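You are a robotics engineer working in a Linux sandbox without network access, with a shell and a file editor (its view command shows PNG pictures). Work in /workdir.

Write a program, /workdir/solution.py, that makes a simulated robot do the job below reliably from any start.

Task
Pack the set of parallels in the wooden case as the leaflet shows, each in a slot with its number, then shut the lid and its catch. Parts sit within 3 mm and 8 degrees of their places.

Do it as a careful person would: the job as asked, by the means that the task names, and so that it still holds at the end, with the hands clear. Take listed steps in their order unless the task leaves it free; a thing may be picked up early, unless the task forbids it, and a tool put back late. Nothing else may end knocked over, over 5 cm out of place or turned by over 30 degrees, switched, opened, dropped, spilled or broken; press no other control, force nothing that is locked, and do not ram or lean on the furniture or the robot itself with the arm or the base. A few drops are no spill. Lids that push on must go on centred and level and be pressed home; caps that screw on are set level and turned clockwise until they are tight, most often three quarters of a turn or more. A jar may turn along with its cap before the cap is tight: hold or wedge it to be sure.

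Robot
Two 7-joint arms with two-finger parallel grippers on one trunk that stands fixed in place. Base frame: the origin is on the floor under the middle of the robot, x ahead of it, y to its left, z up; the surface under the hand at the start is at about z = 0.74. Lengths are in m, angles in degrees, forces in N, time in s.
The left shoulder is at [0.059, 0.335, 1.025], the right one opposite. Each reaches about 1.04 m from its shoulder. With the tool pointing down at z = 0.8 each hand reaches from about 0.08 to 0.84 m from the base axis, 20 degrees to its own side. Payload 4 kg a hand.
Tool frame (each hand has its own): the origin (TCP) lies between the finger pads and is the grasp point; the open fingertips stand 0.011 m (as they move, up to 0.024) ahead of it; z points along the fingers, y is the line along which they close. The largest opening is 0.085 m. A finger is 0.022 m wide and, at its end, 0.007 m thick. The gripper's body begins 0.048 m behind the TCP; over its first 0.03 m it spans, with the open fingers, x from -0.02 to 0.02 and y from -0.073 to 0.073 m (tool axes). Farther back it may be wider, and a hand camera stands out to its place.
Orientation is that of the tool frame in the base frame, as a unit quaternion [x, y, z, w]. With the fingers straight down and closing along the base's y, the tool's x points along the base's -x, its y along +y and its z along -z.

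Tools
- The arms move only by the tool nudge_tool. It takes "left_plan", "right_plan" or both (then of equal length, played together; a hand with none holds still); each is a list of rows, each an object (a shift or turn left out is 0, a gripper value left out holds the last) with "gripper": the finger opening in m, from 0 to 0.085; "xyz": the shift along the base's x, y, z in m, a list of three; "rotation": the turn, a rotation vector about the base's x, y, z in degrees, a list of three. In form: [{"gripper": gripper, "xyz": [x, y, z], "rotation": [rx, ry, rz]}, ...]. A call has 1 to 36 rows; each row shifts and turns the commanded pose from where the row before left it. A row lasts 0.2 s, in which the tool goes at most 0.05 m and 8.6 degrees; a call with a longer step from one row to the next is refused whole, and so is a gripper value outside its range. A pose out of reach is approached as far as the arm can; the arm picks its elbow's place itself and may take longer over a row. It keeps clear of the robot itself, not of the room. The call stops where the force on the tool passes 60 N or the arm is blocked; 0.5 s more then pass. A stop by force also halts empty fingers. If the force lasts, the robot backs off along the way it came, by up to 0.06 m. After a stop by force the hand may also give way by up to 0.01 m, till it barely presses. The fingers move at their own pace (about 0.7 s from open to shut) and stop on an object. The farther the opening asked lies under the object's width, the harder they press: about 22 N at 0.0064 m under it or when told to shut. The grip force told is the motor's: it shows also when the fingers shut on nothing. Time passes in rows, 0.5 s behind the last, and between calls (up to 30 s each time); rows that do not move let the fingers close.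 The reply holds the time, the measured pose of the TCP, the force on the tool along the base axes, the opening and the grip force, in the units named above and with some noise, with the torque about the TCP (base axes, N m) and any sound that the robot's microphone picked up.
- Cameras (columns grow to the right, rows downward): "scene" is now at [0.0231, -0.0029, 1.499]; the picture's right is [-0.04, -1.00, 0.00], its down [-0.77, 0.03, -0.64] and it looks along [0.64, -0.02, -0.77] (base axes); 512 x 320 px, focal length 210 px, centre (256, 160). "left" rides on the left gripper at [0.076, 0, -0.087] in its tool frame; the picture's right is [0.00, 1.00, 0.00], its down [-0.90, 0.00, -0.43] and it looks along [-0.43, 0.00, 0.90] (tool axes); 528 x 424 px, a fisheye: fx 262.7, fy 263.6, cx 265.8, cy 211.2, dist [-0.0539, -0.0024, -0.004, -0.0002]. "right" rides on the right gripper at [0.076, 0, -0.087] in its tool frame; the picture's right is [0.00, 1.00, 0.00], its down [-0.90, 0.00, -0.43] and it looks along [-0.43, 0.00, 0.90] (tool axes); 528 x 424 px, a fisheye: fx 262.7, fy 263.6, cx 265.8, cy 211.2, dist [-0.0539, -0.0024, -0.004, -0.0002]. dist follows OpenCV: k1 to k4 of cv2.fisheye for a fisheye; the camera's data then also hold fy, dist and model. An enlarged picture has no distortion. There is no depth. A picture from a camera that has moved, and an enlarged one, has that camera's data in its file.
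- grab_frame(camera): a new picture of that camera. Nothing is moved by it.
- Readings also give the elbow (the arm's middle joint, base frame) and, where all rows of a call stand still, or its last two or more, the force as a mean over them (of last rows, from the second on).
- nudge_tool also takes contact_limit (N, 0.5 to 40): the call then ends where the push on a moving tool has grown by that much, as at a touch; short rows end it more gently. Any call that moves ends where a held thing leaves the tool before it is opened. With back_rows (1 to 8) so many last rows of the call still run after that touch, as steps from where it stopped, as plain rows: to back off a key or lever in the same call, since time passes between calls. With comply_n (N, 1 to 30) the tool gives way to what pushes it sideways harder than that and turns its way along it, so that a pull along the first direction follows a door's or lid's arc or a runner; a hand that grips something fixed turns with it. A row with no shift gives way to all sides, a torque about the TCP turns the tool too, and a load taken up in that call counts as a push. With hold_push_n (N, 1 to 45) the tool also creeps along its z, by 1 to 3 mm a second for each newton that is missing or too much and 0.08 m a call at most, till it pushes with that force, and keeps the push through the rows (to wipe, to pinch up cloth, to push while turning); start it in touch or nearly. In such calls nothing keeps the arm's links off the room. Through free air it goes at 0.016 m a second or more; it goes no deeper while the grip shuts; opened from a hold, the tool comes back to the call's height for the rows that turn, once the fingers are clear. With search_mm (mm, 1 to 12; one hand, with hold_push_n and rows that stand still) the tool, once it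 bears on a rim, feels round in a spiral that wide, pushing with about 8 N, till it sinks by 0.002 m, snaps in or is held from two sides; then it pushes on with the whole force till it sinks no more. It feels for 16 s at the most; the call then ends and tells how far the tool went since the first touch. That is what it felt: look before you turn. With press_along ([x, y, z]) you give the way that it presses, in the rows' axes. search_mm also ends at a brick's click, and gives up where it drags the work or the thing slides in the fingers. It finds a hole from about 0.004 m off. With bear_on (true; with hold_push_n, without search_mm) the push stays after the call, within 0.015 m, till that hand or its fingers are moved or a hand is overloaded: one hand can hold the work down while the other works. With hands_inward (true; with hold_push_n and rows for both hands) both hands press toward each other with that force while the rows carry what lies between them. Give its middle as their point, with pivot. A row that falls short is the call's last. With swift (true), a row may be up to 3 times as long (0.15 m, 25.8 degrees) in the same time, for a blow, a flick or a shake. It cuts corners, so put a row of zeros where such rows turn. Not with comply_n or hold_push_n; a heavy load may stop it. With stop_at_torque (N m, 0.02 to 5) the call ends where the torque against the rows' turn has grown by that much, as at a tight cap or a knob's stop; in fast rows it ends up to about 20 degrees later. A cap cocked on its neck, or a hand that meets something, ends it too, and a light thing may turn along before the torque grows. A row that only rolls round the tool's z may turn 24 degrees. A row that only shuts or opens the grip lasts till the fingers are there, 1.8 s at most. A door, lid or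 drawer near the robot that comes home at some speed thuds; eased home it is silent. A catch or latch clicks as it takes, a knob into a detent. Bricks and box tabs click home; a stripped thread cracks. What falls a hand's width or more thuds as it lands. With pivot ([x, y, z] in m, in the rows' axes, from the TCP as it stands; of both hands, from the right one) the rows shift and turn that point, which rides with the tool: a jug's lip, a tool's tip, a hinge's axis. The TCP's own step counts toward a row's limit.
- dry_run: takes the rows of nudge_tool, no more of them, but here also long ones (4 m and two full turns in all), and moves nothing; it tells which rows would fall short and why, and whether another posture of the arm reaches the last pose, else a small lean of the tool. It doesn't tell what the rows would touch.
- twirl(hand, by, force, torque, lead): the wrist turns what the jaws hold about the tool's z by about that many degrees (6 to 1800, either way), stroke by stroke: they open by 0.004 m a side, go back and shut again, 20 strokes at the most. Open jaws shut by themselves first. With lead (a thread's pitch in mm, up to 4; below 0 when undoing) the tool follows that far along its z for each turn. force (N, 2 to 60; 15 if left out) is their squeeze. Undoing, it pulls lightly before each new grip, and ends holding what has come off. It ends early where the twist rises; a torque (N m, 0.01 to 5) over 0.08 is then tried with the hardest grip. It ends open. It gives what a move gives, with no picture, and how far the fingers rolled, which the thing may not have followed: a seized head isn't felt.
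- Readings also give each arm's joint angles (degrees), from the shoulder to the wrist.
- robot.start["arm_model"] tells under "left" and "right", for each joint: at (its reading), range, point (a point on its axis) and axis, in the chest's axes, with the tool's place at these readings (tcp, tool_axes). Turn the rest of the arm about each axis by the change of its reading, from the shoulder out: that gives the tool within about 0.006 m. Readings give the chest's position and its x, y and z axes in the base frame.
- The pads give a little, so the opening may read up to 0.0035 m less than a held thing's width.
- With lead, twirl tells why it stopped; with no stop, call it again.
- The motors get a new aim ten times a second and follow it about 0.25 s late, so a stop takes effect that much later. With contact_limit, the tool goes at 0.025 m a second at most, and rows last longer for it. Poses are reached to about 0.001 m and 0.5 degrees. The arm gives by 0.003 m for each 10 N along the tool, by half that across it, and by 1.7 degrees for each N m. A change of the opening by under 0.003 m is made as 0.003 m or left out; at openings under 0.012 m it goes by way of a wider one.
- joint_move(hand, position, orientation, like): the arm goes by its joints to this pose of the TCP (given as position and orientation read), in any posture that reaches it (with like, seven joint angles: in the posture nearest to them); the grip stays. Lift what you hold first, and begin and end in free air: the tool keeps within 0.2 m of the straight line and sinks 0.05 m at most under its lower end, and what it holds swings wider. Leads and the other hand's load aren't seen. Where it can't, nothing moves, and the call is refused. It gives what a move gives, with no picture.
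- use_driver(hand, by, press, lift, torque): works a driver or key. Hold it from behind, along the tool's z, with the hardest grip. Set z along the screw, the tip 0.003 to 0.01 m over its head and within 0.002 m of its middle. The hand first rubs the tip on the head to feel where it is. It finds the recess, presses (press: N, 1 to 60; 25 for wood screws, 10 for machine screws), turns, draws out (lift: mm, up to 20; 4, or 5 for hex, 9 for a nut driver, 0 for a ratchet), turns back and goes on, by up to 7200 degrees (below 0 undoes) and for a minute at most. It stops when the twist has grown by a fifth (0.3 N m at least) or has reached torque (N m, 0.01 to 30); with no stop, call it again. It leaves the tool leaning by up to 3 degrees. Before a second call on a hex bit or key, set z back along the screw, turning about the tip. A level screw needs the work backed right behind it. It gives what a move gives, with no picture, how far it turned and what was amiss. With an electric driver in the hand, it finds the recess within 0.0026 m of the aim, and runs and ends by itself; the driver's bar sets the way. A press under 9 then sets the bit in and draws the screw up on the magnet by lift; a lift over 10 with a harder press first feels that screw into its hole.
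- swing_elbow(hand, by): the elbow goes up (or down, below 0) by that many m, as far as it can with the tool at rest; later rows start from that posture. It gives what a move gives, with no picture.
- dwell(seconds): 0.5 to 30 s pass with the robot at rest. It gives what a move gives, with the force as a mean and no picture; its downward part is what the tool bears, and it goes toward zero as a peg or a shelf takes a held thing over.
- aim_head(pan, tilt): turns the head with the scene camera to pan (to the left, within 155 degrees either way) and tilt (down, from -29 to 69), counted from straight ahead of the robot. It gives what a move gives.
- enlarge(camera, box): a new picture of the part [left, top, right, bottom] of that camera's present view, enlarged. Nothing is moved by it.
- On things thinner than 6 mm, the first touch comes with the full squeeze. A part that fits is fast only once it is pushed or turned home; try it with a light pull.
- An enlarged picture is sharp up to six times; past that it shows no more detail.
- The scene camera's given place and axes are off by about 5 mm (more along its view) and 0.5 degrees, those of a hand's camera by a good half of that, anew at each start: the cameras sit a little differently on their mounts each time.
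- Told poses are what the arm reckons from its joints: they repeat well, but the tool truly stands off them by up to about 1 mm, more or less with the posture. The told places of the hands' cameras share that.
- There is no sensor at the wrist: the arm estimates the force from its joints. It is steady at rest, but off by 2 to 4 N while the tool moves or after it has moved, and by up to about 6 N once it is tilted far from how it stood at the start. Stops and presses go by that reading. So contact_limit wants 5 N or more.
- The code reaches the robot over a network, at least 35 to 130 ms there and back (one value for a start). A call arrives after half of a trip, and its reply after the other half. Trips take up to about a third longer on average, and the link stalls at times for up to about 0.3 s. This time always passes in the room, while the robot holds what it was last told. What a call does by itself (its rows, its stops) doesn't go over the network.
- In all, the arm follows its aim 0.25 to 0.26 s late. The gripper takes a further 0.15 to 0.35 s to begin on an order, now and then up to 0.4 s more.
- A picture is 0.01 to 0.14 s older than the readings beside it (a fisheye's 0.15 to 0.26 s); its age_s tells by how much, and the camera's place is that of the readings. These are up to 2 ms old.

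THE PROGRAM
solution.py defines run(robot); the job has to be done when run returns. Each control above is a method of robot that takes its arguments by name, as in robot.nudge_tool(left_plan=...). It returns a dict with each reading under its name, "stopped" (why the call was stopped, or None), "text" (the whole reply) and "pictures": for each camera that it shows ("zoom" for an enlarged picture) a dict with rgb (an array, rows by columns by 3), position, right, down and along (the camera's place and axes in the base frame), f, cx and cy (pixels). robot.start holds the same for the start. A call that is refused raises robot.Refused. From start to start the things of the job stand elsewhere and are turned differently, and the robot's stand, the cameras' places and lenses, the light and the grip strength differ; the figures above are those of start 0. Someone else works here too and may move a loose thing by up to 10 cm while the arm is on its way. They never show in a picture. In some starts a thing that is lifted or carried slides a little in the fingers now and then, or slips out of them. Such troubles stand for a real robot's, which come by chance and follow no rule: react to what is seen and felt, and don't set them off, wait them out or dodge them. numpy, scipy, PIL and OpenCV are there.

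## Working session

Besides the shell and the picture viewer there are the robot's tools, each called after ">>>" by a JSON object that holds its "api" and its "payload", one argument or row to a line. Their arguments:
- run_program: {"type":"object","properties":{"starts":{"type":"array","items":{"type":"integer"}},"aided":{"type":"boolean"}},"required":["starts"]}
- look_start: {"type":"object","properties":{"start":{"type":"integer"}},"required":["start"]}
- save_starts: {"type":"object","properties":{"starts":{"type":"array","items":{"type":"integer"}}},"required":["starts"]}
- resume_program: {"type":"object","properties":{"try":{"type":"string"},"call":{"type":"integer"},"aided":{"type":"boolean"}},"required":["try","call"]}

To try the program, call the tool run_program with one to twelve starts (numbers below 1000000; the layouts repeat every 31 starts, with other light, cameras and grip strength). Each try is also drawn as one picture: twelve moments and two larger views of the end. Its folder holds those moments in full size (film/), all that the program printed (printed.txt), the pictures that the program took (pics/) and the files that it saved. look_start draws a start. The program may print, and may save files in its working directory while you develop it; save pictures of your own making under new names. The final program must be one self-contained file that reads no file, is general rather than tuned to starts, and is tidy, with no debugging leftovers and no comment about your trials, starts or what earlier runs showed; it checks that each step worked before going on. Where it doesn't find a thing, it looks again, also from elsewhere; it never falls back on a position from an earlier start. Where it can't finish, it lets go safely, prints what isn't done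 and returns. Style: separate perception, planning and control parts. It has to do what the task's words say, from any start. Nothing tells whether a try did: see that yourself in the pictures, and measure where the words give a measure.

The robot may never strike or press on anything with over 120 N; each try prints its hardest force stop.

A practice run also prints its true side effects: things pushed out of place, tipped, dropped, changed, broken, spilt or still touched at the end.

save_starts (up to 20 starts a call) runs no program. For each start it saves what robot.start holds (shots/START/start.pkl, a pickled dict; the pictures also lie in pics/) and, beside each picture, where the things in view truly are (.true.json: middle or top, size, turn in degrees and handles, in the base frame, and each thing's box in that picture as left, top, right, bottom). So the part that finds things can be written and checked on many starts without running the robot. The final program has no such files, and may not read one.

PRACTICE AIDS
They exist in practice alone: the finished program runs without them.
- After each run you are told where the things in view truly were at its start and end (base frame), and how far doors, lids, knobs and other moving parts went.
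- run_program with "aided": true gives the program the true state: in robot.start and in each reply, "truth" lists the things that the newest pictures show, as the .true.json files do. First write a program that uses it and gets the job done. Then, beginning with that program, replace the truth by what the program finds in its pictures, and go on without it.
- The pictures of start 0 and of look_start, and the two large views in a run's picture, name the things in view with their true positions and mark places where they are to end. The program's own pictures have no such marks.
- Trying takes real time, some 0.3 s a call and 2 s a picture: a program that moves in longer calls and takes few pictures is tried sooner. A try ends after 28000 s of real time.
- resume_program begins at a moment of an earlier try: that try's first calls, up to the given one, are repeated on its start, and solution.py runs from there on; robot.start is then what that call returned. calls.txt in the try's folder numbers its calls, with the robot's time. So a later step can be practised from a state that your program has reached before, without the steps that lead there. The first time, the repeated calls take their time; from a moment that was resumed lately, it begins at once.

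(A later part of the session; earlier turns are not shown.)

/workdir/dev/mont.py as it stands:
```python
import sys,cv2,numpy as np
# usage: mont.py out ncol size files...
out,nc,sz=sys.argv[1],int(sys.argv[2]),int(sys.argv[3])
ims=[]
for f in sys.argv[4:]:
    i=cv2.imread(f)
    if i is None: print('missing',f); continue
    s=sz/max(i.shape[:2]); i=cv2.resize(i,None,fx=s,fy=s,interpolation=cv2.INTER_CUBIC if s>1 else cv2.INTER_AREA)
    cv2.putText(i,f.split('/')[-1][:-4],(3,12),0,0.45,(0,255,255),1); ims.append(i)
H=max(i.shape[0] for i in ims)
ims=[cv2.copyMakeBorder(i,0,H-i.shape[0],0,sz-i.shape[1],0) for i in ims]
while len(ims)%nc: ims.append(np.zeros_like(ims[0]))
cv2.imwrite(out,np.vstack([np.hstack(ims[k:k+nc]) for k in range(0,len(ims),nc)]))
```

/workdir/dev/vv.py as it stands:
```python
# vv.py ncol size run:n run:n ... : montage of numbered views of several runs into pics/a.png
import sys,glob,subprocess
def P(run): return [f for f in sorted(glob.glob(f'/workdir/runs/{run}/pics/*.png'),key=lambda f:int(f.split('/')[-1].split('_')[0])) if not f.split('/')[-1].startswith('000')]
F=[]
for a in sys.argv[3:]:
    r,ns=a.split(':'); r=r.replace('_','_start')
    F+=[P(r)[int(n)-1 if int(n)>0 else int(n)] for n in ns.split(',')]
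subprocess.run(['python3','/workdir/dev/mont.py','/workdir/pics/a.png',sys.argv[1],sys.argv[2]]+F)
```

>>> {"api": "run_program", "payload": {
  "starts": [201,218,174,180,171,172,176,177,178,179,181,196]
}}

```text
start 201: the program ran to its end; ended at 846 s after 412 calls; force stops 0; side effects: none; picture: runs/033_start201/film.png
truly, at the start (base frame, m): wooden case middle [0.609, 0.131, 0.754], turned 93.0 degrees; steel parallel middle [0.486, 0.345, 0.76], turned -90.0 degrees; steel parallel middle [0.518, 0.345, 0.756], turned -90.0 degrees; steel parallel middle [0.55, 0.345, 0.766], turned -90.0 degrees; steel parallel middle [0.582, 0.345, 0.758], turned -90.0 degrees; steel parallel middle [0.614, 0.345, 0.764], turned -90.0 degrees; steel parallel middle [0.646, 0.345, 0.77], turned -90.0 degrees; steel parallel middle [0.678, 0.345, 0.762], turned -90.0 degrees; steel parallel middle [0.71, 0.345, 0.768], turned -90.0 degrees; steel parallel middle [0.486, -0.195, 0.758], turned -90.0 degrees; steel parallel middle [0.518, -0.195, 0.762], turned -90.0 degrees; steel parallel middle [0.55, -0.195, 0.756], turned -90.0 degrees; steel parallel middle [0.582, -0.195, 0.768], turned -90.0 degrees; steel parallel middle [0.614, -0.195, 0.76], turned -90.0 degrees; steel parallel middle [0.646, -0.195, 0.766], turned -90.0 degrees; steel parallel middle [0.678, -0.195, 0.77], turned -90.0 degrees
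truly, at the end (base frame, m): wooden case middle [0.591, 0.113, 0.754], turned 91.0 degrees; steel parallel middle [0.62, 0.187, 0.773], turned 91.0 degrees; steel parallel middle [0.664, 0.188, 0.769], turned 91.0 degrees; steel parallel middle [0.554, 0.186, 0.779], turned 91.0 degrees; steel parallel middle [0.642, 0.187, 0.771], turned 91.0 degrees; steel parallel middle [0.576, 0.186, 0.777], turned 91.0 degrees; steel parallel middle [0.513, 0.037, 0.783], turned 91.0 degrees; steel parallel middle [0.598, 0.187, 0.775], turned 91.0 degrees; steel parallel middle [0.532, 0.186, 0.781], turned 91.0 degrees; steel parallel middle [0.644, 0.041, 0.771], turned -89.0 degrees; steel parallel middle [0.6, 0.04, 0.775], turned -89.0 degrees; steel parallel middle [0.666, 0.041, 0.769], turned -89.0 degrees; steel parallel middle [0.534, 0.039, 0.781], turned -89.0 degrees; steel parallel middle [0.622, 0.041, 0.773], turned -89.0 degrees; steel parallel middle [0.556, 0.039, 0.779], turned -89.0 degrees; steel parallel middle [0.51, 0.187, 0.783], turned -89.0 degrees

start 218: the program ran to its end; ended at 912 s after 447 calls; force stops 0; side effects: none; picture: runs/033_start218/film.png
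truly, at the start (base frame, m): wooden case middle [0.679, -0.017, 0.754], turned 82.0 degrees; steel parallel middle [0.536, 0.245, 0.76], turned -90.0 degrees; steel parallel middle [0.568, 0.245, 0.756], turned -90.0 degrees; steel parallel middle [0.6, 0.245, 0.766], turned -90.0 degrees; steel parallel middle [0.632, 0.245, 0.758], turned -90.0 degrees; steel parallel middle [0.664, 0.245, 0.764], turned -90.0 degrees; steel parallel middle [0.696, 0.245, 0.77], turned -90.0 degrees; steel parallel middle [0.728, 0.245, 0.762], turned -90.0 degrees; steel parallel middle [0.76, 0.245, 0.768], turned -90.0 degrees; steel parallel middle [0.536, -0.295, 0.758], turned -90.0 degrees; steel parallel middle [0.568, -0.295, 0.762], turned -90.0 degrees; steel parallel middle [0.6, -0.295, 0.756], turned -90.0 degrees; steel parallel middle [0.632, -0.295, 0.768], turned -90.0 degrees; steel parallel middle [0.664, -0.295, 0.76], turned -90.0 degrees; steel parallel middle [0.696, -0.295, 0.766], turned -90.0 degrees; steel parallel middle [0.728, -0.295, 0.77], turned -90.0 degrees
truly, at the end (base frame, m): wooden case middle [0.613, -0.018, 0.754], turned 80.0 degrees; steel parallel middle [0.656, 0.048, 0.773], turned 80.0 degrees; steel parallel middle [0.699, 0.041, 0.769], turned -100.0 degrees; steel parallel middle [0.591, 0.06, 0.779], turned -100.0 degrees; steel parallel middle [0.677, 0.044, 0.771], turned -100.0 degrees; steel parallel middle [0.612, 0.056, 0.777], turned -100.0 degrees; steel parallel middle [0.522, -0.078, 0.783], turned 80.0 degrees; steel parallel middle [0.634, 0.052, 0.775], turned -100.0 degrees; steel parallel middle [0.543, -0.082, 0.781], turned -100.0 degrees; steel parallel middle [0.652, -0.1, 0.771], turned -100.0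 degrees; steel parallel middle [0.608, -0.092, 0.775], turned -100.0 degrees; steel parallel middle [0.673, -0.104, 0.769], turned -100.0 degrees; steel parallel middle [0.569, 0.065, 0.781], turned -100.0 degrees; steel parallel middle [0.63, -0.096, 0.773], turned -100.0 degrees; steel parallel middle [0.565, -0.084, 0.779], turned -100.0 degrees; steel parallel middle [0.548, 0.069, 0.783], turned -100.0 degrees
Trouble: the 46 mm parallel slipped out of the fingers.
Trouble: the 30 mm parallel slipped out of the fingers.

start 174: the program ran to its end; ended at 251 s after 113 calls; force stops 0; side effects: par case on the floor; par oil on the floor; picture: runs/033_start174/film.png
truly, at the start (base frame, m): wooden case middle [0.774, -0.021, 0.754], turned 102.0 degrees; steel parallel middle [0.486, 0.245, 0.76], turned -90.0 degrees; steel parallel middle [0.518, 0.245, 0.756], turned -90.0 degrees; steel parallel middle [0.55, 0.245, 0.766], turned -90.0 degrees; steel parallel middle [0.582, 0.245, 0.758], turned -90.0 degrees; steel parallel middle [0.614, 0.245, 0.764], turned -90.0 degrees; steel parallel middle [0.646, 0.245, 0.77], turned -90.0 degrees; steel parallel middle [0.678, 0.245, 0.762], turned -90.0 degrees; steel parallel middle [0.71, 0.245, 0.768], turned -90.0 degrees; steel parallel middle [0.486, -0.295, 0.758], turned -90.0 degrees; steel parallel middle [0.518, -0.295, 0.762], turned -90.0 degrees; steel parallel middle [0.55, -0.295, 0.756], turned -90.0 degrees; steel parallel middle [0.582, -0.295, 0.768], turned -90.0 degrees; steel parallel middle [0.614, -0.295, 0.76], turned -90.0 degrees; steel parallel middle [0.646, -0.295, 0.766], turned -90.0 degrees; steel parallel middle [0.678, -0.295, 0.77], turned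 -90.0 degrees
truly, at the end (base frame, m): wooden case middle [0.435, -0.182, 0.014], turned 63.0 degrees; steel parallel middle [0.486, 0.245, 0.76], turned -90.0 degrees; steel parallel middle [0.518, 0.245, 0.756], turned -90.0 degrees; steel parallel middle [0.55, 0.245, 0.766], turned -90.0 degrees; steel parallel middle [0.582, 0.245, 0.758], turned -90.0 degrees; steel parallel middle [0.614, 0.245, 0.764], turned -90.0 degrees; steel parallel middle [0.646, 0.245, 0.77], turned -90.0 degrees; steel parallel middle [0.678, 0.245, 0.762], turned -90.0 degrees; steel parallel middle [0.71, 0.245, 0.768], turned -90.0 degrees; steel parallel middle [0.486, -0.295, 0.758], turned -90.0 degrees; steel parallel middle [0.518, -0.295, 0.762], turned -90.0 degrees; steel parallel middle [0.55, -0.295, 0.756], turned -90.0 degrees; steel parallel middle [0.582, -0.295, 0.768], turned -90.0 degrees; steel parallel middle [0.614, -0.295, 0.76], turned -90.0 degrees; steel parallel middle [0.646, -0.295, 0.766], turned -90.0 degrees; steel parallel middle [0.678, -0.295, 0.77], turned -90.0 degrees
Trouble: the oilstone is not where it was.
Stopped: the open case was not found again. Not done: packing the oilstone and the oil bottle; packing the parts; shutting the lid; shutting the catch.

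start 180: the program ran to its end; ended at 876 s after 415 calls; force stops 0; side effects: none; picture: runs/033_start180/film.png
truly, at the start (base frame, m): wooden case middle [0.778, -0.002, 0.754], turned 127.0 degrees; steel parallel middle [0.486, 0.295, 0.76], turned -90.0 degrees; steel parallel middle [0.518, 0.295, 0.756], turned -90.0 degrees; steel parallel middle [0.55, 0.295, 0.766], turned -90.0 degrees; steel parallel middle [0.582, 0.295, 0.758], turned -90.0 degrees; steel parallel middle [0.614, 0.295, 0.764], turned -90.0 degrees; steel parallel middle [0.646, 0.295, 0.77], turned -90.0 degrees; steel parallel middle [0.678, 0.295, 0.762], turned -90.0 degrees; steel parallel middle [0.71, 0.295, 0.768], turned -90.0 degrees; steel parallel middle [0.486, -0.245, 0.758], turned -90.0 degrees; steel parallel middle [0.518, -0.245, 0.762], turned -90.0 degrees; steel parallel middle [0.55, -0.245, 0.756], turned -90.0 degrees; steel parallel middle [0.582, -0.245, 0.768], turned -90.0 degrees; steel parallel middle [0.614, -0.245, 0.76], turned -90.0 degrees; steel parallel middle [0.646, -0.245, 0.766], turned -90.0 degrees; steel parallel middle [0.678, -0.245, 0.77], turned -90.0 degrees
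truly, at the end (base frame, m): wooden case middle [0.589, 0.019, 0.754], turned 131.0 degrees; steel parallel middle [0.564, 0.095, 0.773], turned -49.0 degrees; steel parallel middle [0.54, 0.401, 0.749], turned 0.0 degrees; steel parallel middle [0.514, 0.052, 0.779], turned -49.0 degrees; steel parallel middle [0.677, -0.003, 0.771], turned -49.0 degrees; steel parallel middle [0.531, 0.066, 0.777], turned -49.0 degrees; steel parallel middle [0.578, -0.089, 0.783], turned -49.0 degrees; steel parallel middle [0.643, -0.031, 0.775], turned -49.0 degrees; steel parallel middle [0.497, 0.037, 0.781], turned -49.0 degrees; steel parallel middle [0.58, 0.11, 0.771], turned -49.0 degrees; steel parallel middle [0.548, 0.08, 0.775], turned -49.0 degrees; steel parallel middle [0.55, -0.245, 0.756], turned -90.0 degrees; steel parallel middle [0.594, -0.075, 0.781], turned -49.0 degrees; steel parallel middle [0.661, -0.017, 0.773], turned -49.0 degrees; steel parallel middle [0.611, -0.061, 0.779], turned 131.0 degrees; steel parallel middle [0.481, 0.023, 0.783], turned 131.0 degrees
Trouble: the 34 mm parallel is not where it was.
Trouble: the 30 mm parallel slipped out of the fingers.
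Trouble: the 18 mm parallel slipped out of the fingers.
Stopped: it found no way there; nothing moved. Not done: packing the parts; shutting the lid; shutting the catch.

start 171: the program ran to its end; ended at 796 s after 393 calls; force stops 0; side effects: none; picture: runs/033_start171/film.png
truly, at the start (base frame, m): wooden case middle [0.629, -0.021, 0.754], turned -25.0 degrees; steel parallel middle [0.486, 0.295, 0.76], turned -90.0 degrees; steel parallel middle [0.518, 0.295, 0.756], turned -90.0 degrees; steel parallel middle [0.55, 0.295, 0.766], turned -90.0 degrees; steel parallel middle [0.582, 0.295, 0.758], turned -90.0 degrees; steel parallel middle [0.614, 0.295, 0.764], turned -90.0 degrees; steel parallel middle [0.646, 0.295, 0.77], turned -90.0 degrees; steel parallel middle [0.678, 0.295, 0.762], turned -90.0 degrees; steel parallel middle [0.71, 0.295, 0.768], turned -90.0 degrees; steel parallel middle [0.486, -0.245, 0.758], turned -90.0 degrees; steel parallel middle [0.518, -0.245, 0.762], turned -90.0 degrees; steel parallel middle [0.55, -0.245, 0.756], turned -90.0 degrees; steel parallel middle [0.582, -0.245, 0.768], turned -90.0 degrees; steel parallel middle [0.614, -0.245, 0.76], turned -90.0 degrees; steel parallel middle [0.646, -0.245, 0.766], turned -90.0 degrees; steel parallel middle [0.678, -0.245, 0.77], turned -90.0 degrees
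truly, at the end (base frame, m): wooden case middle [0.629, -0.021, 0.754], turned -25.0 degrees; steel parallel middle [0.55, -0.018, 0.773], turned -25.0 degrees; steel parallel middle [0.71, -0.02, 0.779], turned -25.0 degrees; steel parallel middle [0.54, -0.038, 0.771], turned 155.0 degrees; steel parallel middle [0.568, 0.022, 0.777], turned 155.0 degrees; steel parallel middle [0.729, 0.02, 0.783], turned -25.0 degrees; steel parallel middle [0.559, 0.002, 0.775], turned -25.0 degrees; steel parallel middle [0.72, 0.0, 0.781], turned -25.0 degrees; steel parallel middle [0.693, -0.06, 0.775], turned 155.0 degrees; steel parallel middle [0.665, -0.121, 0.769], turned 155.0 degrees; steel parallel middle [0.587, 0.062, 0.781], turned 155.0 degrees; steel parallel middle [0.684, -0.081, 0.773], turned 155.0 degrees; steel parallel middle [0.578, 0.042, 0.779], turned 155.0 degrees; steel parallel middle [0.596, 0.082, 0.783], turned 155.0 degrees; steel parallel middle [0.703, -0.041, 0.777], turned 155.0 degrees; oil phial middle [0.653, 0.028, 0.782], turned 27.0 degrees

start 172: the program ran to its end; ended at 896 s after 414 calls; force stops 0; side effects: none; picture: runs/033_start172/film.png
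truly, at the start (base frame, m): wooden case middle [0.704, 0.065, 0.754], turned 28.0 degrees; steel parallel middle [0.486, 0.345, 0.76], turned -90.0 degrees; steel parallel middle [0.518, 0.345, 0.756], turned -90.0 degrees; steel parallel middle [0.55, 0.345, 0.766], turned -90.0 degrees; steel parallel middle [0.582, 0.345, 0.758], turned -90.0 degrees; steel parallel middle [0.614, 0.345, 0.764], turned -90.0 degrees; steel parallel middle [0.646, 0.345, 0.77], turned -90.0 degrees; steel parallel middle [0.678, 0.345, 0.762], turned -90.0 degrees; steel parallel middle [0.71, 0.345, 0.768], turned -90.0 degrees; steel parallel middle [0.486, -0.195, 0.758], turned -90.0 degrees; steel parallel middle [0.518, -0.195, 0.762], turned -90.0 degrees; steel parallel middle [0.55, -0.195, 0.756], turned -90.0 degrees; steel parallel middle [0.582, -0.195, 0.768], turned -90.0 degrees; steel parallel middle [0.614, -0.195, 0.76], turned -90.0 degrees; steel parallel middle [0.646, -0.195, 0.766], turned -90.0 degrees; steel parallel middle [0.678, -0.195, 0.77], turned -90.0 degrees
truly, at the end (base frame, m): wooden case middle [0.686, 0.067, 0.754], turned 26.0 degrees; steel parallel middle [0.766, 0.072, 0.773], turned -154.0 degrees; steel parallel middle [0.653, -0.032, 0.769], turned -154.0 degrees; steel parallel middle [0.737, 0.132, 0.779], turned -154.0 degrees; steel parallel middle [0.643, -0.012, 0.771], turned -154.0 degrees; steel parallel middle [0.624, 0.027, 0.775], turned -154.0 degrees; steel parallel middle [0.784, 0.032, 0.769], turned -154.0 degrees; steel parallel middle [0.593, 0.086, 0.781], turned -154.0 degrees; steel parallel middle [0.633, 0.007, 0.773], turned -154.0 degrees; steel parallel middle [0.604, 0.067, 0.779], turned -154.0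 degrees; steel parallel middle [0.585, 0.106, 0.783], turned -154.0 degrees; steel parallel middle [0.614, 0.047, 0.777], turned -154.0 degrees; deburring stone middle [0.697, 0.045, 0.77], turned -153.0 degrees; light module middle [0.513, -0.45, 0.761], turned -90.0 degrees; light module middle [0.513, -0.54, 0.761], turned -90.0 degrees; terminal housing middle [0.513, -0.63, 0.761], turned -90.0 degrees

start 176: the program ran to its end; ended at 855 s after 409 calls; force stops 0; side effects: none; picture: runs/033_start176/film.png
truly, at the start (base frame, m): wooden case middle [0.578, 0.048, 0.754], turned 175.0 degrees; steel parallel middle [0.486, 0.295, 0.76], turned -90.0 degrees; steel parallel middle [0.518, 0.295, 0.756], turned -90.0 degrees; steel parallel middle [0.55, 0.295, 0.766], turned -90.0 degrees; steel parallel middle [0.582, 0.295, 0.758], turned -90.0 degrees; steel parallel middle [0.614, 0.295, 0.764], turned -90.0 degrees; steel parallel middle [0.646, 0.295, 0.77], turned -90.0 degrees; steel parallel middle [0.678, 0.295, 0.762], turned -90.0 degrees; steel parallel middle [0.71, 0.295, 0.768], turned -90.0 degrees; steel parallel middle [0.486, -0.245, 0.758], turned -90.0 degrees; steel parallel middle [0.518, -0.245, 0.762], turned -90.0 degrees; steel parallel middle [0.55, -0.245, 0.756], turned -90.0 degrees; steel parallel middle [0.582, -0.245, 0.768], turned -90.0 degrees; steel parallel middle [0.614, -0.245, 0.76], turned -90.0 degrees; steel parallel middle [0.646, -0.245, 0.766], turned -90.0 degrees; steel parallel middle [0.678, -0.245, 0.77], turned -90.0 degrees
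truly, at the end (base frame, m): wooden case middle [0.578, 0.048, 0.754], turned 175.0 degrees; steel parallel middle [0.655, 0.072, 0.773], turned -5.0 degrees; steel parallel middle [0.659, 0.116, 0.769], turned -5.0 degrees; steel parallel middle [0.649, 0.006, 0.779], turned -5.0 degrees; steel parallel middle [0.657, 0.094, 0.771], turned -5.0 degrees; steel parallel middle [0.651, 0.028, 0.777], turned -5.0 degrees; steel parallel middle [0.498, -0.025, 0.783], turned -5.0 degrees; steel parallel middle [0.653, 0.05, 0.775], turned -5.0 degrees; steel parallel middle [0.5, -0.003, 0.781], turned -5.0 degrees; steel parallel middle [0.506, 0.063, 0.775], turned 175.0 degrees; steel parallel middle [0.647, -0.015, 0.781], turned -5.0 degrees; oil phial middle [0.574, -0.006, 0.782], turned 112.0 degrees; deburring stone middle [0.58, 0.075, 0.77], turned -5.0 degrees; light module middle [0.513, -0.5, 0.761], turned -90.0 degrees; light module middle [0.513, -0.59, 0.761], turned -90.0 degrees; light module middle [0.608, -0.5, 0.761], turned -90.0 degrees

start 177: the program ran to its end; ended at 881 s after 428 calls; force stops 0; side effects: none; picture: runs/033_start177/film.png
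truly, at the start (base frame, m): wooden case middle [0.694, -0.005, 0.754], turned 87.0 degrees; steel parallel middle [0.486, 0.295, 0.76], turned -90.0 degrees; steel parallel middle [0.518, 0.295, 0.756], turned -90.0 degrees; steel parallel middle [0.55, 0.295, 0.766], turned -90.0 degrees; steel parallel middle [0.582, 0.295, 0.758], turned -90.0 degrees; steel parallel middle [0.614, 0.295, 0.764], turned -90.0 degrees; steel parallel middle [0.646, 0.295, 0.77], turned -90.0 degrees; steel parallel middle [0.678, 0.295, 0.762], turned -90.0 degrees; steel parallel middle [0.71, 0.295, 0.768], turned -90.0 degrees; steel parallel middle [0.486, -0.245, 0.758], turned -90.0 degrees; steel parallel middle [0.518, -0.245, 0.762], turned -90.0 degrees; steel parallel middle [0.55, -0.245, 0.756], turned -90.0 degrees; steel parallel middle [0.582, -0.245, 0.768], turned -90.0 degrees; steel parallel middle [0.614, -0.245, 0.76], turned -90.0 degrees; steel parallel middle [0.646, -0.245, 0.766], turned -90.0 degrees; steel parallel middle [0.678, -0.245, 0.77], turned -90.0 degrees
truly, at the end (base frame, m): wooden case middle [0.602, -0.005, 0.754], turned 86.0 degrees; steel parallel middle [0.637, 0.066, 0.773], turned -94.0 degrees; steel parallel middle [0.681, 0.064, 0.769], turned -94.0 degrees; steel parallel middle [0.562, -0.077, 0.779], turned -94.0 degrees; steel parallel middle [0.659, 0.065, 0.771], turned -94.0 degrees; steel parallel middle [0.593, 0.069, 0.777], turned -94.0 degrees; steel parallel middle [0.528, 0.073, 0.783], turned -94.0 degrees; steel parallel middle [0.615, 0.068, 0.775], turned -94.0 degrees; steel parallel middle [0.54, -0.076, 0.781], turned -94.0 degrees; steel parallel middle [0.606, -0.078, 0.775], turned -94.0 degrees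; steel parallel middle [0.672, -0.083, 0.769], turned -94.0 degrees; steel parallel middle [0.549, 0.074, 0.781], turned -94.0 degrees; steel parallel middle [0.628, -0.08, 0.773], turned -94.0 degrees; steel parallel middle [0.571, 0.072, 0.779], turned -94.0 degrees; steel parallel middle [0.518, -0.074, 0.783], turned 86.0 degrees; steel parallel middle [0.584, -0.077, 0.777], turned -94.0 degrees
Trouble: the 46 mm parallel does not sit right in its place.

start 178: the program ran to its end; ended at 871 s after 411 calls; force stops 0; side effects: none; picture: runs/033_start178/film.png
truly, at the start (base frame, m): wooden case middle [0.602, -0.006, 0.754], turned 27.0 degrees; steel parallel middle [0.486, 0.295, 0.76], turned -90.0 degrees; steel parallel middle [0.518, 0.295, 0.756], turned -90.0 degrees; steel parallel middle [0.55, 0.295, 0.766], turned -90.0 degrees; steel parallel middle [0.582, 0.295, 0.758], turned -90.0 degrees; steel parallel middle [0.614, 0.295, 0.764], turned -90.0 degrees; steel parallel middle [0.646, 0.295, 0.77], turned -90.0 degrees; steel parallel middle [0.678, 0.295, 0.762], turned -90.0 degrees; steel parallel middle [0.71, 0.295, 0.768], turned -90.0 degrees; steel parallel middle [0.486, -0.245, 0.758], turned -90.0 degrees; steel parallel middle [0.518, -0.245, 0.762], turned -90.0 degrees; steel parallel middle [0.55, -0.245, 0.756], turned -90.0 degrees; steel parallel middle [0.582, -0.245, 0.768], turned -90.0 degrees; steel parallel middle [0.614, -0.245, 0.76], turned -90.0 degrees; steel parallel middle [0.646, -0.245, 0.766], turned -90.0 degrees; steel parallel middle [0.678, -0.245, 0.77], turned -90.0 degrees
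truly, at the end (base frame, m): wooden case middle [0.602, -0.006, 0.754], turned 27.0 degrees; steel parallel middle [0.55, -0.066, 0.773], turned 27.0 degrees; steel parallel middle [0.57, -0.105, 0.769], turned 27.0 degrees; steel parallel middle [0.652, 0.06, 0.779], turned 27.0 degrees; steel parallel middle [0.56, -0.086, 0.771], turned 27.0 degrees; steel parallel middle [0.662, 0.04, 0.777], turned -153.0 degrees; steel parallel middle [0.633, 0.099, 0.783], turned -153.0 degrees; steel parallel middle [0.672, 0.021, 0.775], turned -153.0 degrees; steel parallel middle [0.642, 0.079, 0.781], turned 27.0 degrees; steel parallel middle [0.692, -0.019, 0.771], turned -153.0 degrees; steel parallel middle [0.54, -0.047, 0.775], turned -153.0 degrees; steel parallel middle [0.702, -0.038, 0.769], turned -153.0 degrees; steel parallel middle [0.51, 0.012, 0.781], turned -153.0 degrees; steel parallel middle [0.682, 0.001, 0.773], turned -153.0 degrees; steel parallel middle [0.52, -0.007, 0.779], turned -153.0 degrees; steel parallel middle [0.501, 0.032, 0.783], turned -153.0 degrees

start 179: the program ran to its end; ended at 882 s after 417 calls; force stops 0; side effects: none; picture: runs/033_start179/film.png
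truly, at the start (base frame, m): wooden case middle [0.692, -0.035, 0.754], turned -22.0 degrees; steel parallel middle [0.536, 0.245, 0.76], turned -90.0 degrees; steel parallel middle [0.568, 0.245, 0.756], turned -90.0 degrees; steel parallel middle [0.6, 0.245, 0.766], turned -90.0 degrees; steel parallel middle [0.632, 0.245, 0.758], turned -90.0 degrees; steel parallel middle [0.664, 0.245, 0.764], turned -90.0 degrees; steel parallel middle [0.696, 0.245, 0.77], turned -90.0 degrees; steel parallel middle [0.728, 0.245, 0.762], turned -90.0 degrees; steel parallel middle [0.76, 0.245, 0.768], turned -90.0 degrees; steel parallel middle [0.536, -0.295, 0.758], turned -90.0 degrees; steel parallel middle [0.568, -0.295, 0.762], turned -90.0 degrees; steel parallel middle [0.6, -0.295, 0.756], turned -90.0 degrees; steel parallel middle [0.632, -0.295, 0.768], turned -90.0 degrees; steel parallel middle [0.664, -0.295, 0.76], turned -90.0 degrees; steel parallel middle [0.696, -0.295, 0.766], turned -90.0 degrees; steel parallel middle [0.728, -0.295, 0.77], turned -90.0 degrees
truly, at the end (base frame, m): wooden case middle [0.692, -0.035, 0.754], turned -22.0 degrees; steel parallel middle [0.613, -0.036, 0.773], turned -22.0 degrees; steel parallel middle [0.597, -0.077, 0.769], turned -21.0 degrees; steel parallel middle [0.79, 0.012, 0.783], turned -22.0 degrees; steel parallel middle [0.621, -0.016, 0.775], turned 158.0 degrees; steel parallel middle [0.783, -0.009, 0.781], turned -22.0 degrees; steel parallel middle [0.742, -0.111, 0.771], turned 158.0 degrees; steel parallel middle [0.757, -0.07, 0.775], turned 159.0 degrees; steel parallel middle [0.734, -0.132, 0.769], turned 158.0 degrees; steel parallel middle [0.645, 0.046, 0.781], turned 158.0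 degrees; steel parallel middle [0.75, -0.09, 0.773], turned 158.0 degrees; steel parallel middle [0.637, 0.026, 0.779], turned 158.0 degrees; steel parallel middle [0.653, 0.066, 0.783], turned 158.0 degrees; steel parallel middle [0.767, -0.049, 0.777], turned 158.0 degrees; deburring stone middle [0.682, -0.059, 0.77], turned 159.0 degrees; light module middle [0.563, -0.55, 0.761], turned -90.0 degrees
Trouble: the 38 mm parallel does not sit right in its place.

start 181: the program ran to its end; ended at 796 s after 401 calls; force stops 0; side effects: none; picture: runs/033_start181/film.png
truly, at the start (base frame, m): wooden case middle [0.495, -0.036, 0.754], turned 89.0 degrees; steel parallel middle [0.386, 0.195, 0.76], turned -90.0 degrees; steel parallel middle [0.418, 0.195, 0.756], turned -90.0 degrees; steel parallel middle [0.45, 0.195, 0.766], turned -90.0 degrees; steel parallel middle [0.482, 0.195, 0.758], turned -90.0 degrees; steel parallel middle [0.514, 0.195, 0.764], turned -90.0 degrees; steel parallel middle [0.546, 0.195, 0.77], turned -90.0 degrees; steel parallel middle [0.578, 0.195, 0.762], turned -90.0 degrees; steel parallel middle [0.61, 0.195, 0.768], turned -90.0 degrees; steel parallel middle [0.386, -0.345, 0.758], turned -90.0 degrees; steel parallel middle [0.418, -0.345, 0.762], turned -90.0 degrees; steel parallel middle [0.45, -0.345, 0.756], turned -90.0 degrees; steel parallel middle [0.482, -0.345, 0.768], turned -90.0 degrees; steel parallel middle [0.514, -0.345, 0.76], turned -90.0 degrees; steel parallel middle [0.546, -0.345, 0.766], turned -90.0 degrees; steel parallel middle [0.578, -0.345, 0.77], turned -90.0 degrees
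truly, at the end (base frame, m): wooden case middle [0.495, -0.036, 0.754], turned 89.0 degrees; steel parallel middle [0.524, -0.111, 0.773], turned 89.0 degrees; steel parallel middle [0.568, -0.112, 0.769], turned 89.0 degrees; steel parallel middle [0.458, -0.11, 0.779], turned -91.0 degrees; steel parallel middle [0.48, -0.11, 0.777], turned -91.0 degrees; steel parallel middle [0.414, -0.109, 0.783], turned -91.0 degrees; steel parallel middle [0.502, -0.111, 0.775], turned -91.0 degrees; steel parallel middle [0.436, -0.109, 0.781], turned -91.0 degrees; steel parallel middle [0.505, 0.039, 0.775], turned 89.0 degrees; steel parallel middle [0.571, 0.038, 0.769], turned 89.0 degrees; steel parallel middle [0.439, 0.04, 0.781], turned 89.0 degrees; steel parallel middle [0.527, 0.038, 0.773], turned 89.0 degrees; steel parallel middle [0.461, 0.04, 0.779], turned 89.0 degrees; steel parallel middle [0.417, 0.04, 0.783], turned 89.0 degrees; steel parallel middle [0.483, 0.039, 0.777], turned 89.0 degrees; deburring stone middle [0.521, -0.036, 0.77], turned 89.0 degrees

start 196: the program ran to its end; ended at 1626 s after 702 calls; force stops 0; side effects: none; picture: runs/033_start196/film.png
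truly, at the start (base frame, m): wooden case middle [0.684, -0.003, 0.754], turned 165.0 degrees; steel parallel middle [0.486, 0.295, 0.76], turned -90.0 degrees; steel parallel middle [0.518, 0.295, 0.756], turned -90.0 degrees; steel parallel middle [0.55, 0.295, 0.766], turned -90.0 degrees; steel parallel middle [0.582, 0.295, 0.758], turned -90.0 degrees; steel parallel middle [0.614, 0.295, 0.764], turned -90.0 degrees; steel parallel middle [0.646, 0.295, 0.77], turned -90.0 degrees; steel parallel middle [0.678, 0.295, 0.762], turned -90.0 degrees; steel parallel middle [0.71, 0.295, 0.768], turned -90.0 degrees; steel parallel middle [0.486, -0.245, 0.758], turned -90.0 degrees; steel parallel middle [0.518, -0.245, 0.762], turned -90.0 degrees; steel parallel middle [0.55, -0.245, 0.756], turned -90.0 degrees; steel parallel middle [0.582, -0.245, 0.768], turned -90.0 degrees; steel parallel middle [0.614, -0.245, 0.76], turned -90.0 degrees; steel parallel middle [0.646, -0.245, 0.766], turned -90.0 degrees; steel parallel middle [0.678, -0.245, 0.77], turned -90.0 degrees
truly, at the end (base frame, m): wooden case middle [0.666, -0.001, 0.754], turned 167.0 degrees; steel parallel middle [0.744, 0.012, 0.773], turned -13.0 degrees; steel parallel middle [0.754, 0.055, 0.769], turned -13.0 degrees; steel parallel middle [0.587, -0.019, 0.779], turned -13.0 degrees; steel parallel middle [0.75, 0.033, 0.771], turned -13.0 degrees; steel parallel middle [0.592, 0.002, 0.777], turned -13.0 degrees; steel parallel middle [0.583, -0.058, 0.77], turned -9.0 degrees; steel parallel middle [0.739, -0.01, 0.775], turned -13.0 degrees; steel parallel middle [0.726, -0.074, 0.781], turned -13.0 degrees; steel parallel middle [0.607, 0.067, 0.771], turned 167.0 degrees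; steel parallel middle [0.597, 0.024, 0.775], turned -13.0 degrees; steel parallel middle [0.583, -0.309, 0.765], turned -89.0 degrees; steel parallel middle [0.54, 0.2, 0.763], turned -180.0 degrees; deburring stone middle [0.672, 0.023, 0.77], turned 166.0 degrees; light module middle [0.513, -0.5, 0.761], turned -90.0 degrees; light module middle [0.513, -0.59, 0.761], turned -90.0 degrees
Trouble: the 46 mm parallel does not sit right in its place.
Trouble: the 46 mm parallel slipped out of the fingers.
Trouble: the 46 mm parallel does not sit right in its place.
Trouble: the 46 mm parallel does not sit right in its place.
Trouble: the 46 mm parallel could not be packed.
Trouble: the 42 mm parallel had to be pushed.
Trouble: the 42 mm parallel is out of reach.
Trouble: the 42 mm parallel is out of reach.
Trouble: the 42 mm parallel is out of reach.
Trouble: the 42 mm parallel could not be packed.
Trouble: no clear way for the arm.
Trouble: the 46 mm parallel is not in its place.
Trouble: the 46 mm parallel does not sit right in its place.
Trouble: the 46 mm parallel does not sit right in its place.
Trouble: no clear way for the arm.
Trouble: the 46 mm parallel does not sit right in its place.
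Trouble: the 46 mm parallel could not be packed.
Trouble: the 42 mm parallel is out of reach.
Trouble: the 42 mm parallel is out of reach.
Trouble: the 42 mm parallel is out of reach.
Trouble: the 42 mm parallel could not be packed.
Trouble: no clear way for the arm.
Trouble: the 46 mm parallel does not sit right in its place.
Trouble: no clear way for the arm.
Trouble: the 46 mm parallel does not sit right in its place.
Trouble: no clear way for the arm.
Trouble: the 46 mm parallel could not be packed.
Trouble: the 42 mm parallel is out of reach.
Trouble: the 42 mm parallel is out of reach.
Trouble: the 42 mm parallel is out of reach.
Trouble: the 42 mm parallel could not be packed.
Stopped: there is an empty place for: 46 mm parallel, 42 mm parallel. Not done: packing the parts; shutting the lid; shutting the catch.
```

```bash
cd /workdir; cut -c1-260 runs/033_start174/log.txt | grep -v guess; tail -22 runs/033_start174/calls.txt | cut -c1-200
```

```text
  17.4 v003 LAY [ 0.406 -0.453] [0.994  0.4875] [array([ 0.6011, -0.2908,  0.755 ]), array([0.5976, 0.2484, 0.755 ])] [(0.333, array([0.7825, 0.153 , 0.74  ]), 0), (0.08, array([0.8699, 0.4081, 0.74  ]), -7), (0.328, array([0.784 , 0.1575, 0.74  ]), 0)] [ 0.76
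  30.1 v005 CAL left [-0.5474 -1.4446 -4.5771] [ 0.0541  0.02   -0.1531] [ 0.7715 -0.0214  0.768 ] 101.7789727437236
  48.1 v007 CAL right [1.7216 1.7485 5.5077] [-0.0289  0.0485 -0.2694] [ 0.7711 -0.0211  0.768 ] 101.81598259234076
  54.7 v007   elbow right 0.040197377131748535
  68.7 v009 RACK [('38', [645.0, -295.0]), ('34', [709.0, -295.0]), ('30', [518.0, -295.0]), ('46', [677.0, -295.0]), ('26', [614.0, -295.0]), ('42', [582.0, -295.0]), ('18', [550.0, -295.0]), ('22', [486.0, -295.0]), ('30', [678.0, 245.0]), ('38', [550.0, 245
  68.7 v009 SPOTS oilstone [([0.765, -0.394], 1341), ([0.759, -0.384], 922), ([0.769, -0.391], 1042), ([0.755, 0.277], 151), ([0.762, -0.392], 1235)]
  90.4 v013 FOUND oilstone near [ 0.7653 -0.3945] 4 moved []
  90.4 v013 SPOTS oil bottle [([0.746, 0.234], 135), ([0.755, 0.274], 169), ([0.746, 0.244], 180)]
 111.7 v017 FOUND oil bottle near [0.7463 0.2445] 4 moved []
 118.9 v018 TAKE oil bottle left [-0.0, 0.2, 0.0, -0.0, 0.0, 0.1] 0.43 cost 0.69 grip [-4.2, 0.0, 13.5]
 122.6 v018   pinch 0.0128 [-2.   1.1  0. ]
 128.3 v019   case [-0.7, -0.4, -0.2, 0.0, 0.0, -0.1]
 128.3 v019   held [(0.49, [0.0, 0.2, -0.1, -0.0, 0.1, -0.0]), (0.47, [-0.8, 0.3, -2.1, -0.0, 0.0, -0.0]), (0.36, [-0.8, 0.3, -2.0, 0.0, 0.2, 0.0])]
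 131.3 v020   case [0.0, -0.3, 0.2, 0.0, 0.0, 0.0]
 131.3 v020   held [(0.56, [0.0, 0.2, -0.1, 0.0, 0.0, 0.0]), (0.54, [-0.7, 0.2, -1.9, 0.0, 0.0, 0.0]), (0.42, [-0.8, 0.2, -2.0, -0.0, 0.1, -0.0])]
 133.1 v020   stage True [-0.2, -0.6, 0.2, 0.0, -0.1, -0.0] [-0.9 -1.1 -0.1]
 134.3 v020   stage True [0.6, 0.4, 0.3, 0.1, 0.4, -0.1] [-1.  -0.4 -0.4]
 136.4 v020   stage True [-0.5, 0.1, 0.1, 0.0, -0.1, -0.0] [-2.8  0.6 -0.5]
 138.2 v020   seat [1.1, -0.0, -0.2, 0.2, -0.6, 0.0] [-5.2  0.7  8.2]
 144.4 v021   case [0.0, 0.1, 0.0, 0.0, 0.0, 0.0]
 144.4 v021   seated [0.52 0.38]
 152.9 v022 TAKE oilstone right [-0.4, 0.3, -0.0, 0.0, 0.0, -0.1] 0.02 cost 1.19 grip [-8.2, 0.0, 15.7]
 152.9 v022 TROUBLE the oilstone is not where it was
 163.2 v026 FOUND oilstone near [ 0.7666 -0.3925] 4 moved []
 178.8 v030 FOUND oilstone near [ 0.8292 -0.3895] 4 moved []
 187.0 v031 TAKE oilstone right [0.4, 0.1, 0.1, -0.0, 0.0, -0.1] 0.6 cost 1.4 grip [-8.2, 0.0, 15.7]
 190.5 v031   pinch 0.016 [-0.6  1.6 -0.2]
 197.4 v032   case [0.8, 0.4, 0.0, 0.0, 0.0, -0.0]
 197.4 v032   held [(0.57, [0.0, 0.5, 0.0, -0.0, -0.0, -0.0]), (0.48, [-0.1, 0.5, -0.8, -0.0, 0.0, -0.0]), (0.42, [0.0, 0.5, 0.3, -0.0, -0.6, -0.0])]
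 200.3 v033   case [-0.2, 0.0, -0.0, 0.0, 0.0, -0.0]
 200.3 v033   held [(0.64, [0.0, 0.4, 0.0, -0.0, 0.0, -0.0]), (0.56, [-0.2, 0.4, -0.8, -0.0, 0.0, -0.1]), (0.49, [-0.0, 0.4, 0.3, -0.0, -0.4, -0.0])]
 202.2 v033   stage True [-0.5, 0.1, 0.5, 0.1, 0.1, -0.1] [-1.8  1.4 -1.5]
 203.4 v033   stage True [0.5, 0.2, -0.5, 0.1, 0.1, -0.1] [-1.8  0.7 -1.4]
 206.0 v033   stage True [0.5, 0.0, 0.1, -0.1, -0.4, 0.1] [-0.1  2.2 -0.9]
 207.8 v033   seat [-0.3, 0.5, 0.1, -0.1, -0.5, -0.1] [-5.2 -1.   8.7]
 214.0 v034   case [0.3, 0.0, -0.0, 0.0, 0.0, -0.0]
 214.0 v034   seated [0.6  0.29 0.5  0.51]
 214.0 v034 DRAG [array([-0.15,  0.  ,  0.  ])] 1.4860954712376673
 221.0 v035 TAKE oilstone right [-1.1, -0.0, 0.0, 0.0, 0.0, -0.1] 0.68 cost 1.49 grip [-8.2, 0.0, 15.7]
 224.9 v035   pinch 0.016 [-2.1  0.6  0.1]
 231.9 v035   leg [ 5.4 -0.6 10.2] 0.016
 238.2 v036   case None
 241.2 v036 !! right None ['heard: thud, thud, thud, thud'] False [ 33.4  27.6   1.6  66.    0.5  66.4 -32.5]
 241.2 v037 CASE AGAIN None
 243.7 v037 !! right None ['heard: thud'] False [ 34.7  41.5   1.7  41.6  -0.2  76.8 -33.4]
 243.7 v038 CASE AGAIN None
 246.7 v039 CASE AGAIN None
 246.7 v039 STOPPED the open case was not found again
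92 207.8 s nudge_tool
93 208.8 s nudge_tool
94 210.6 s nudge_tool
95 211.7 s nudge_tool
96 214.0 s nudge_tool
97 214.1 s enlarge
98 221.0 s nudge_tool
99 221.1 s enlarge
100 223.3 s nudge_tool
101 224.9 s nudge_tool
102 231.9 s nudge_tool
103 234.4 s nudge_tool
104 235.6 s nudge_tool
105 238.2 s nudge_tool
106 238.3 s enlarge
107 241.2 s nudge_tool
108 241.3 s grab_frame
109 243.7 s nudge_tool
110 243.8 s grab_frame
111 246.7 s nudge_tool
112 246.8 s grab_frame
113 250.7 s nudge_tool
```

View /workdir/runs/033_start174/film.png

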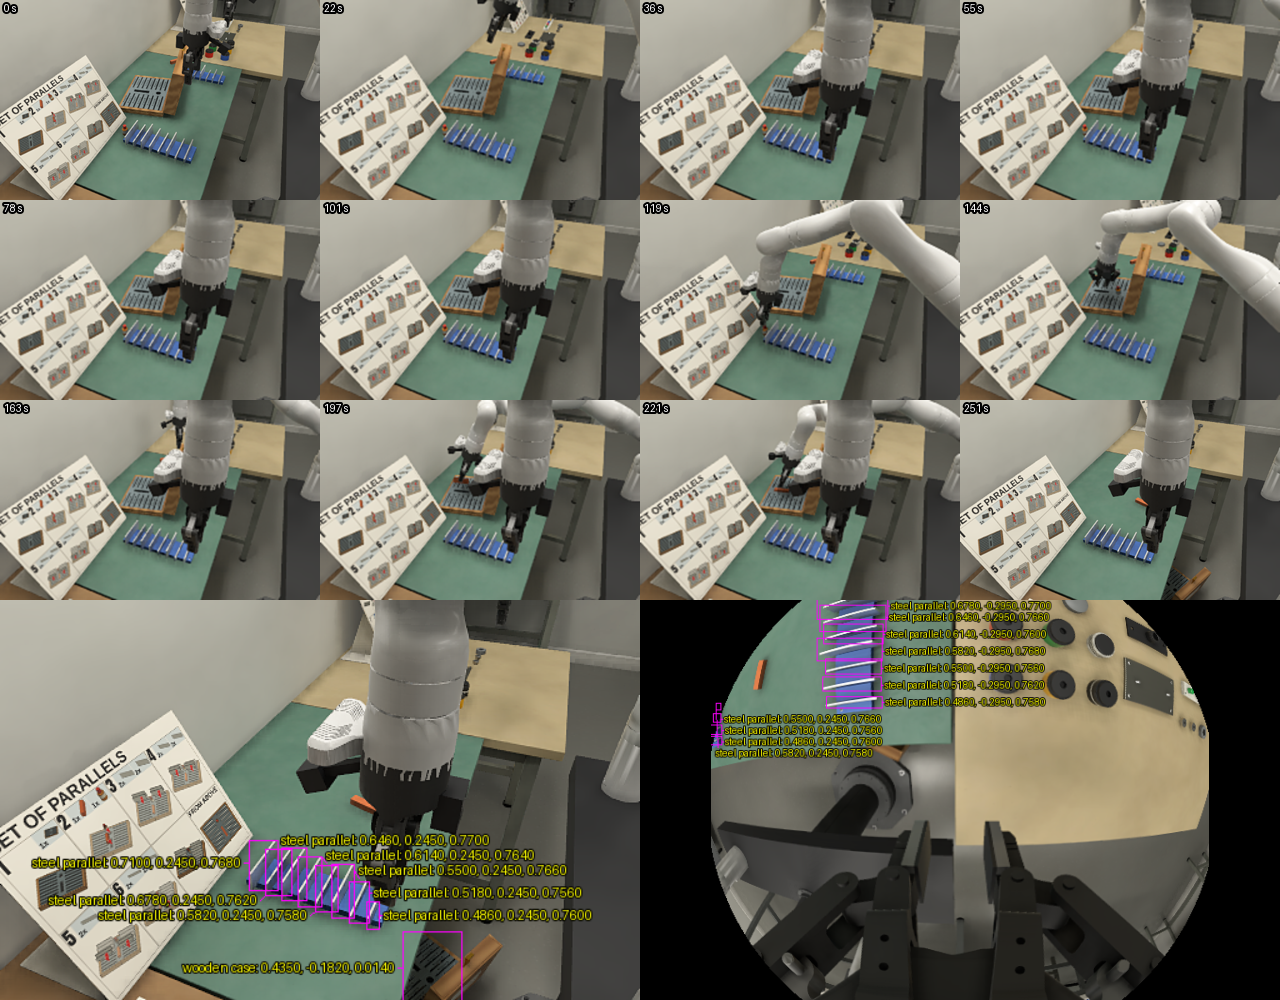

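```bash
cd /workdir && python3 dev/vv.py 2 520 033_174:34,35,36,37; sed -n 100,107p runs/033_start174/calls.txt; ls runs/033_start174; grep -A4 DRAG runs/026_start81/log.txt | cut -c1-200
```

```text
100 223.3 s nudge_tool
101 224.9 s nudge_tool
102 231.9 s nudge_tool
103 234.4 s nudge_tool
104 235.6 s nudge_tool
105 238.2 s nudge_tool
106 238.3 s enlarge
107 241.2 s nudge_tool
calls.txt
film
film.png
log.txt
pics
printed.txt
solution.py
v001.pkl
v002.pkl
v003.pkl
v004.pkl
v005.pkl
v006.pkl
v007.pkl
v008.pkl
v009.pkl
v010.pkl
v011.pkl
v012.pkl
v013.pkl
v014.pkl
v015.pkl
v016.pkl
v017.pkl
v018.pkl
v019.pkl
v020.pkl
v021.pkl
v022.pkl
v023.pkl
v024.pkl
v025.pkl
v026.pkl
v027.pkl
v028.pkl
v029.pkl
v030.pkl
v031.pkl
v032.pkl
v033.pkl
v034.pkl
v035.pkl
v036.pkl
v037.pkl
v038.pkl
v039.pkl
 168.3 v025 DRAG [array([-0.15,  0.  ,  0.  ])] 1.4786758536262807
 174.0 v026 TAKE oilstone right [0.8, -0.3, 0.1, 0.0, 0.0, 0.1] 0.62 cost 1.48 grip [-8.2, 0.0, 15.7]
 177.8 v026   pinch 0.0161 [-1.8  0.8 -1.5]
 184.8 v026   leg [ 8.9 -0.1 -0.6] 0.0161
 190.4 v027   case [-1.0, -2.3, 0.1, 0.0, 0.0, 1.8]
```

View /workdir/pics/a.png

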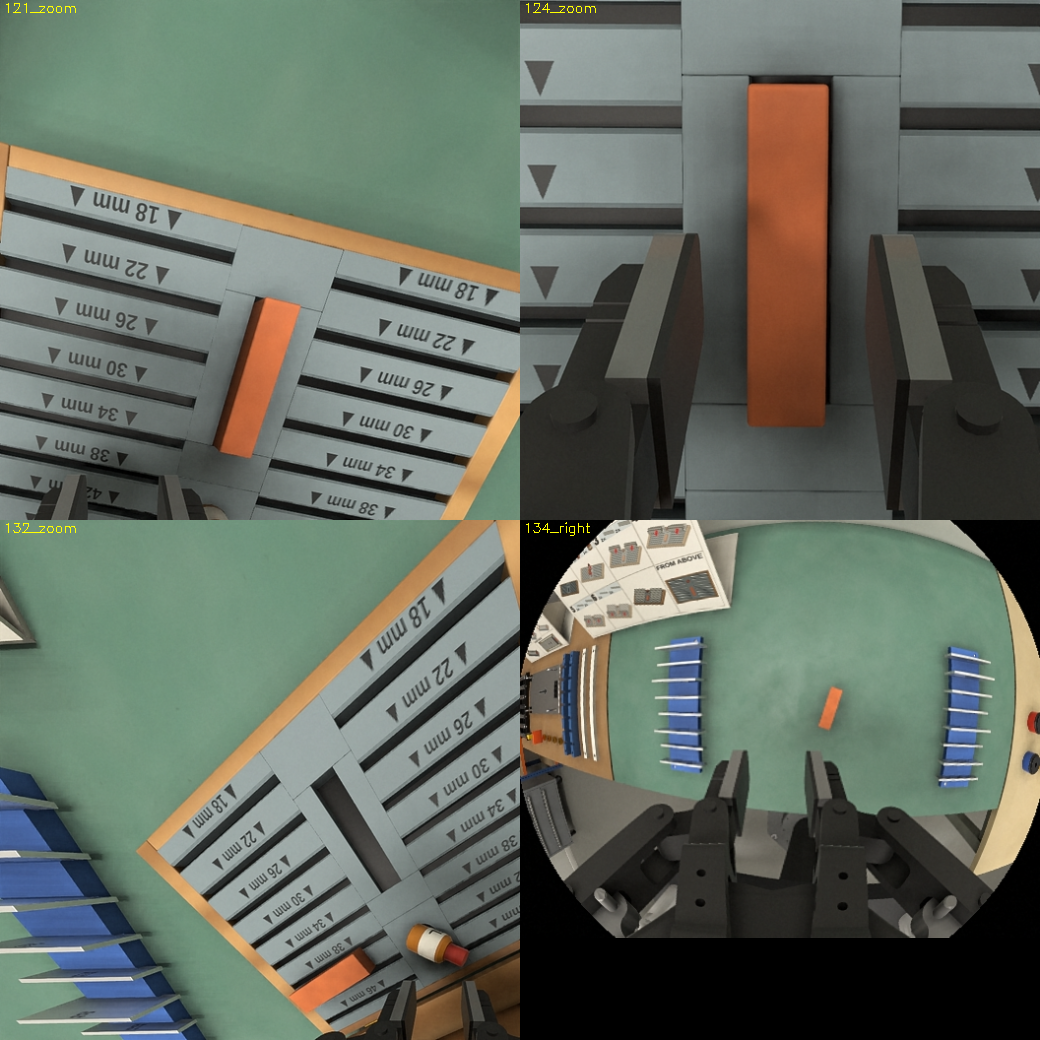

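```bash
cd /workdir && cat > solution.py <<'EOF'
import numpy as np
def tell(tag, r):
    t=[x for x in r.get('truth',[]) if 'case' in str(x.get('name',x))][:1] if isinstance(r.get('truth'),list) else None
    print(tag, r.get('time_s'), r.get('right_position'), r.get('right_orientation'), r.get('right_wrist_force'), r.get('right_torque'), r.get('right_grip_width'), r.get('right_elbow'), r.get('right_joint angles'), t)
def pics(robot):
    r=robot.grab_frame(camera='scene'); print('   ',[ {k:v for k,v in x.items() if k!='box'} for x in r.get('truth',[]) if 'case' in str(x) or 'stone' in str(x)])
    robot.grab_frame(camera='right')
def run(robot):
    tell('start', robot.start); print(robot.start['text'][:600]); pics(robot)
    r=robot.nudge_tool(right_plan=[{'gripper':0.028},{}]); tell('release', r); print(r['text'][:300]); pics(robot)
    r=robot.nudge_tool(right_plan=[{'xyz':[0,0,0.009]}]*3); tell('lift', r); pics(robot)
    r=robot.dwell(seconds=2); tell('dwell', r); pics(robot)
EOF
```

```text
(no output)
```

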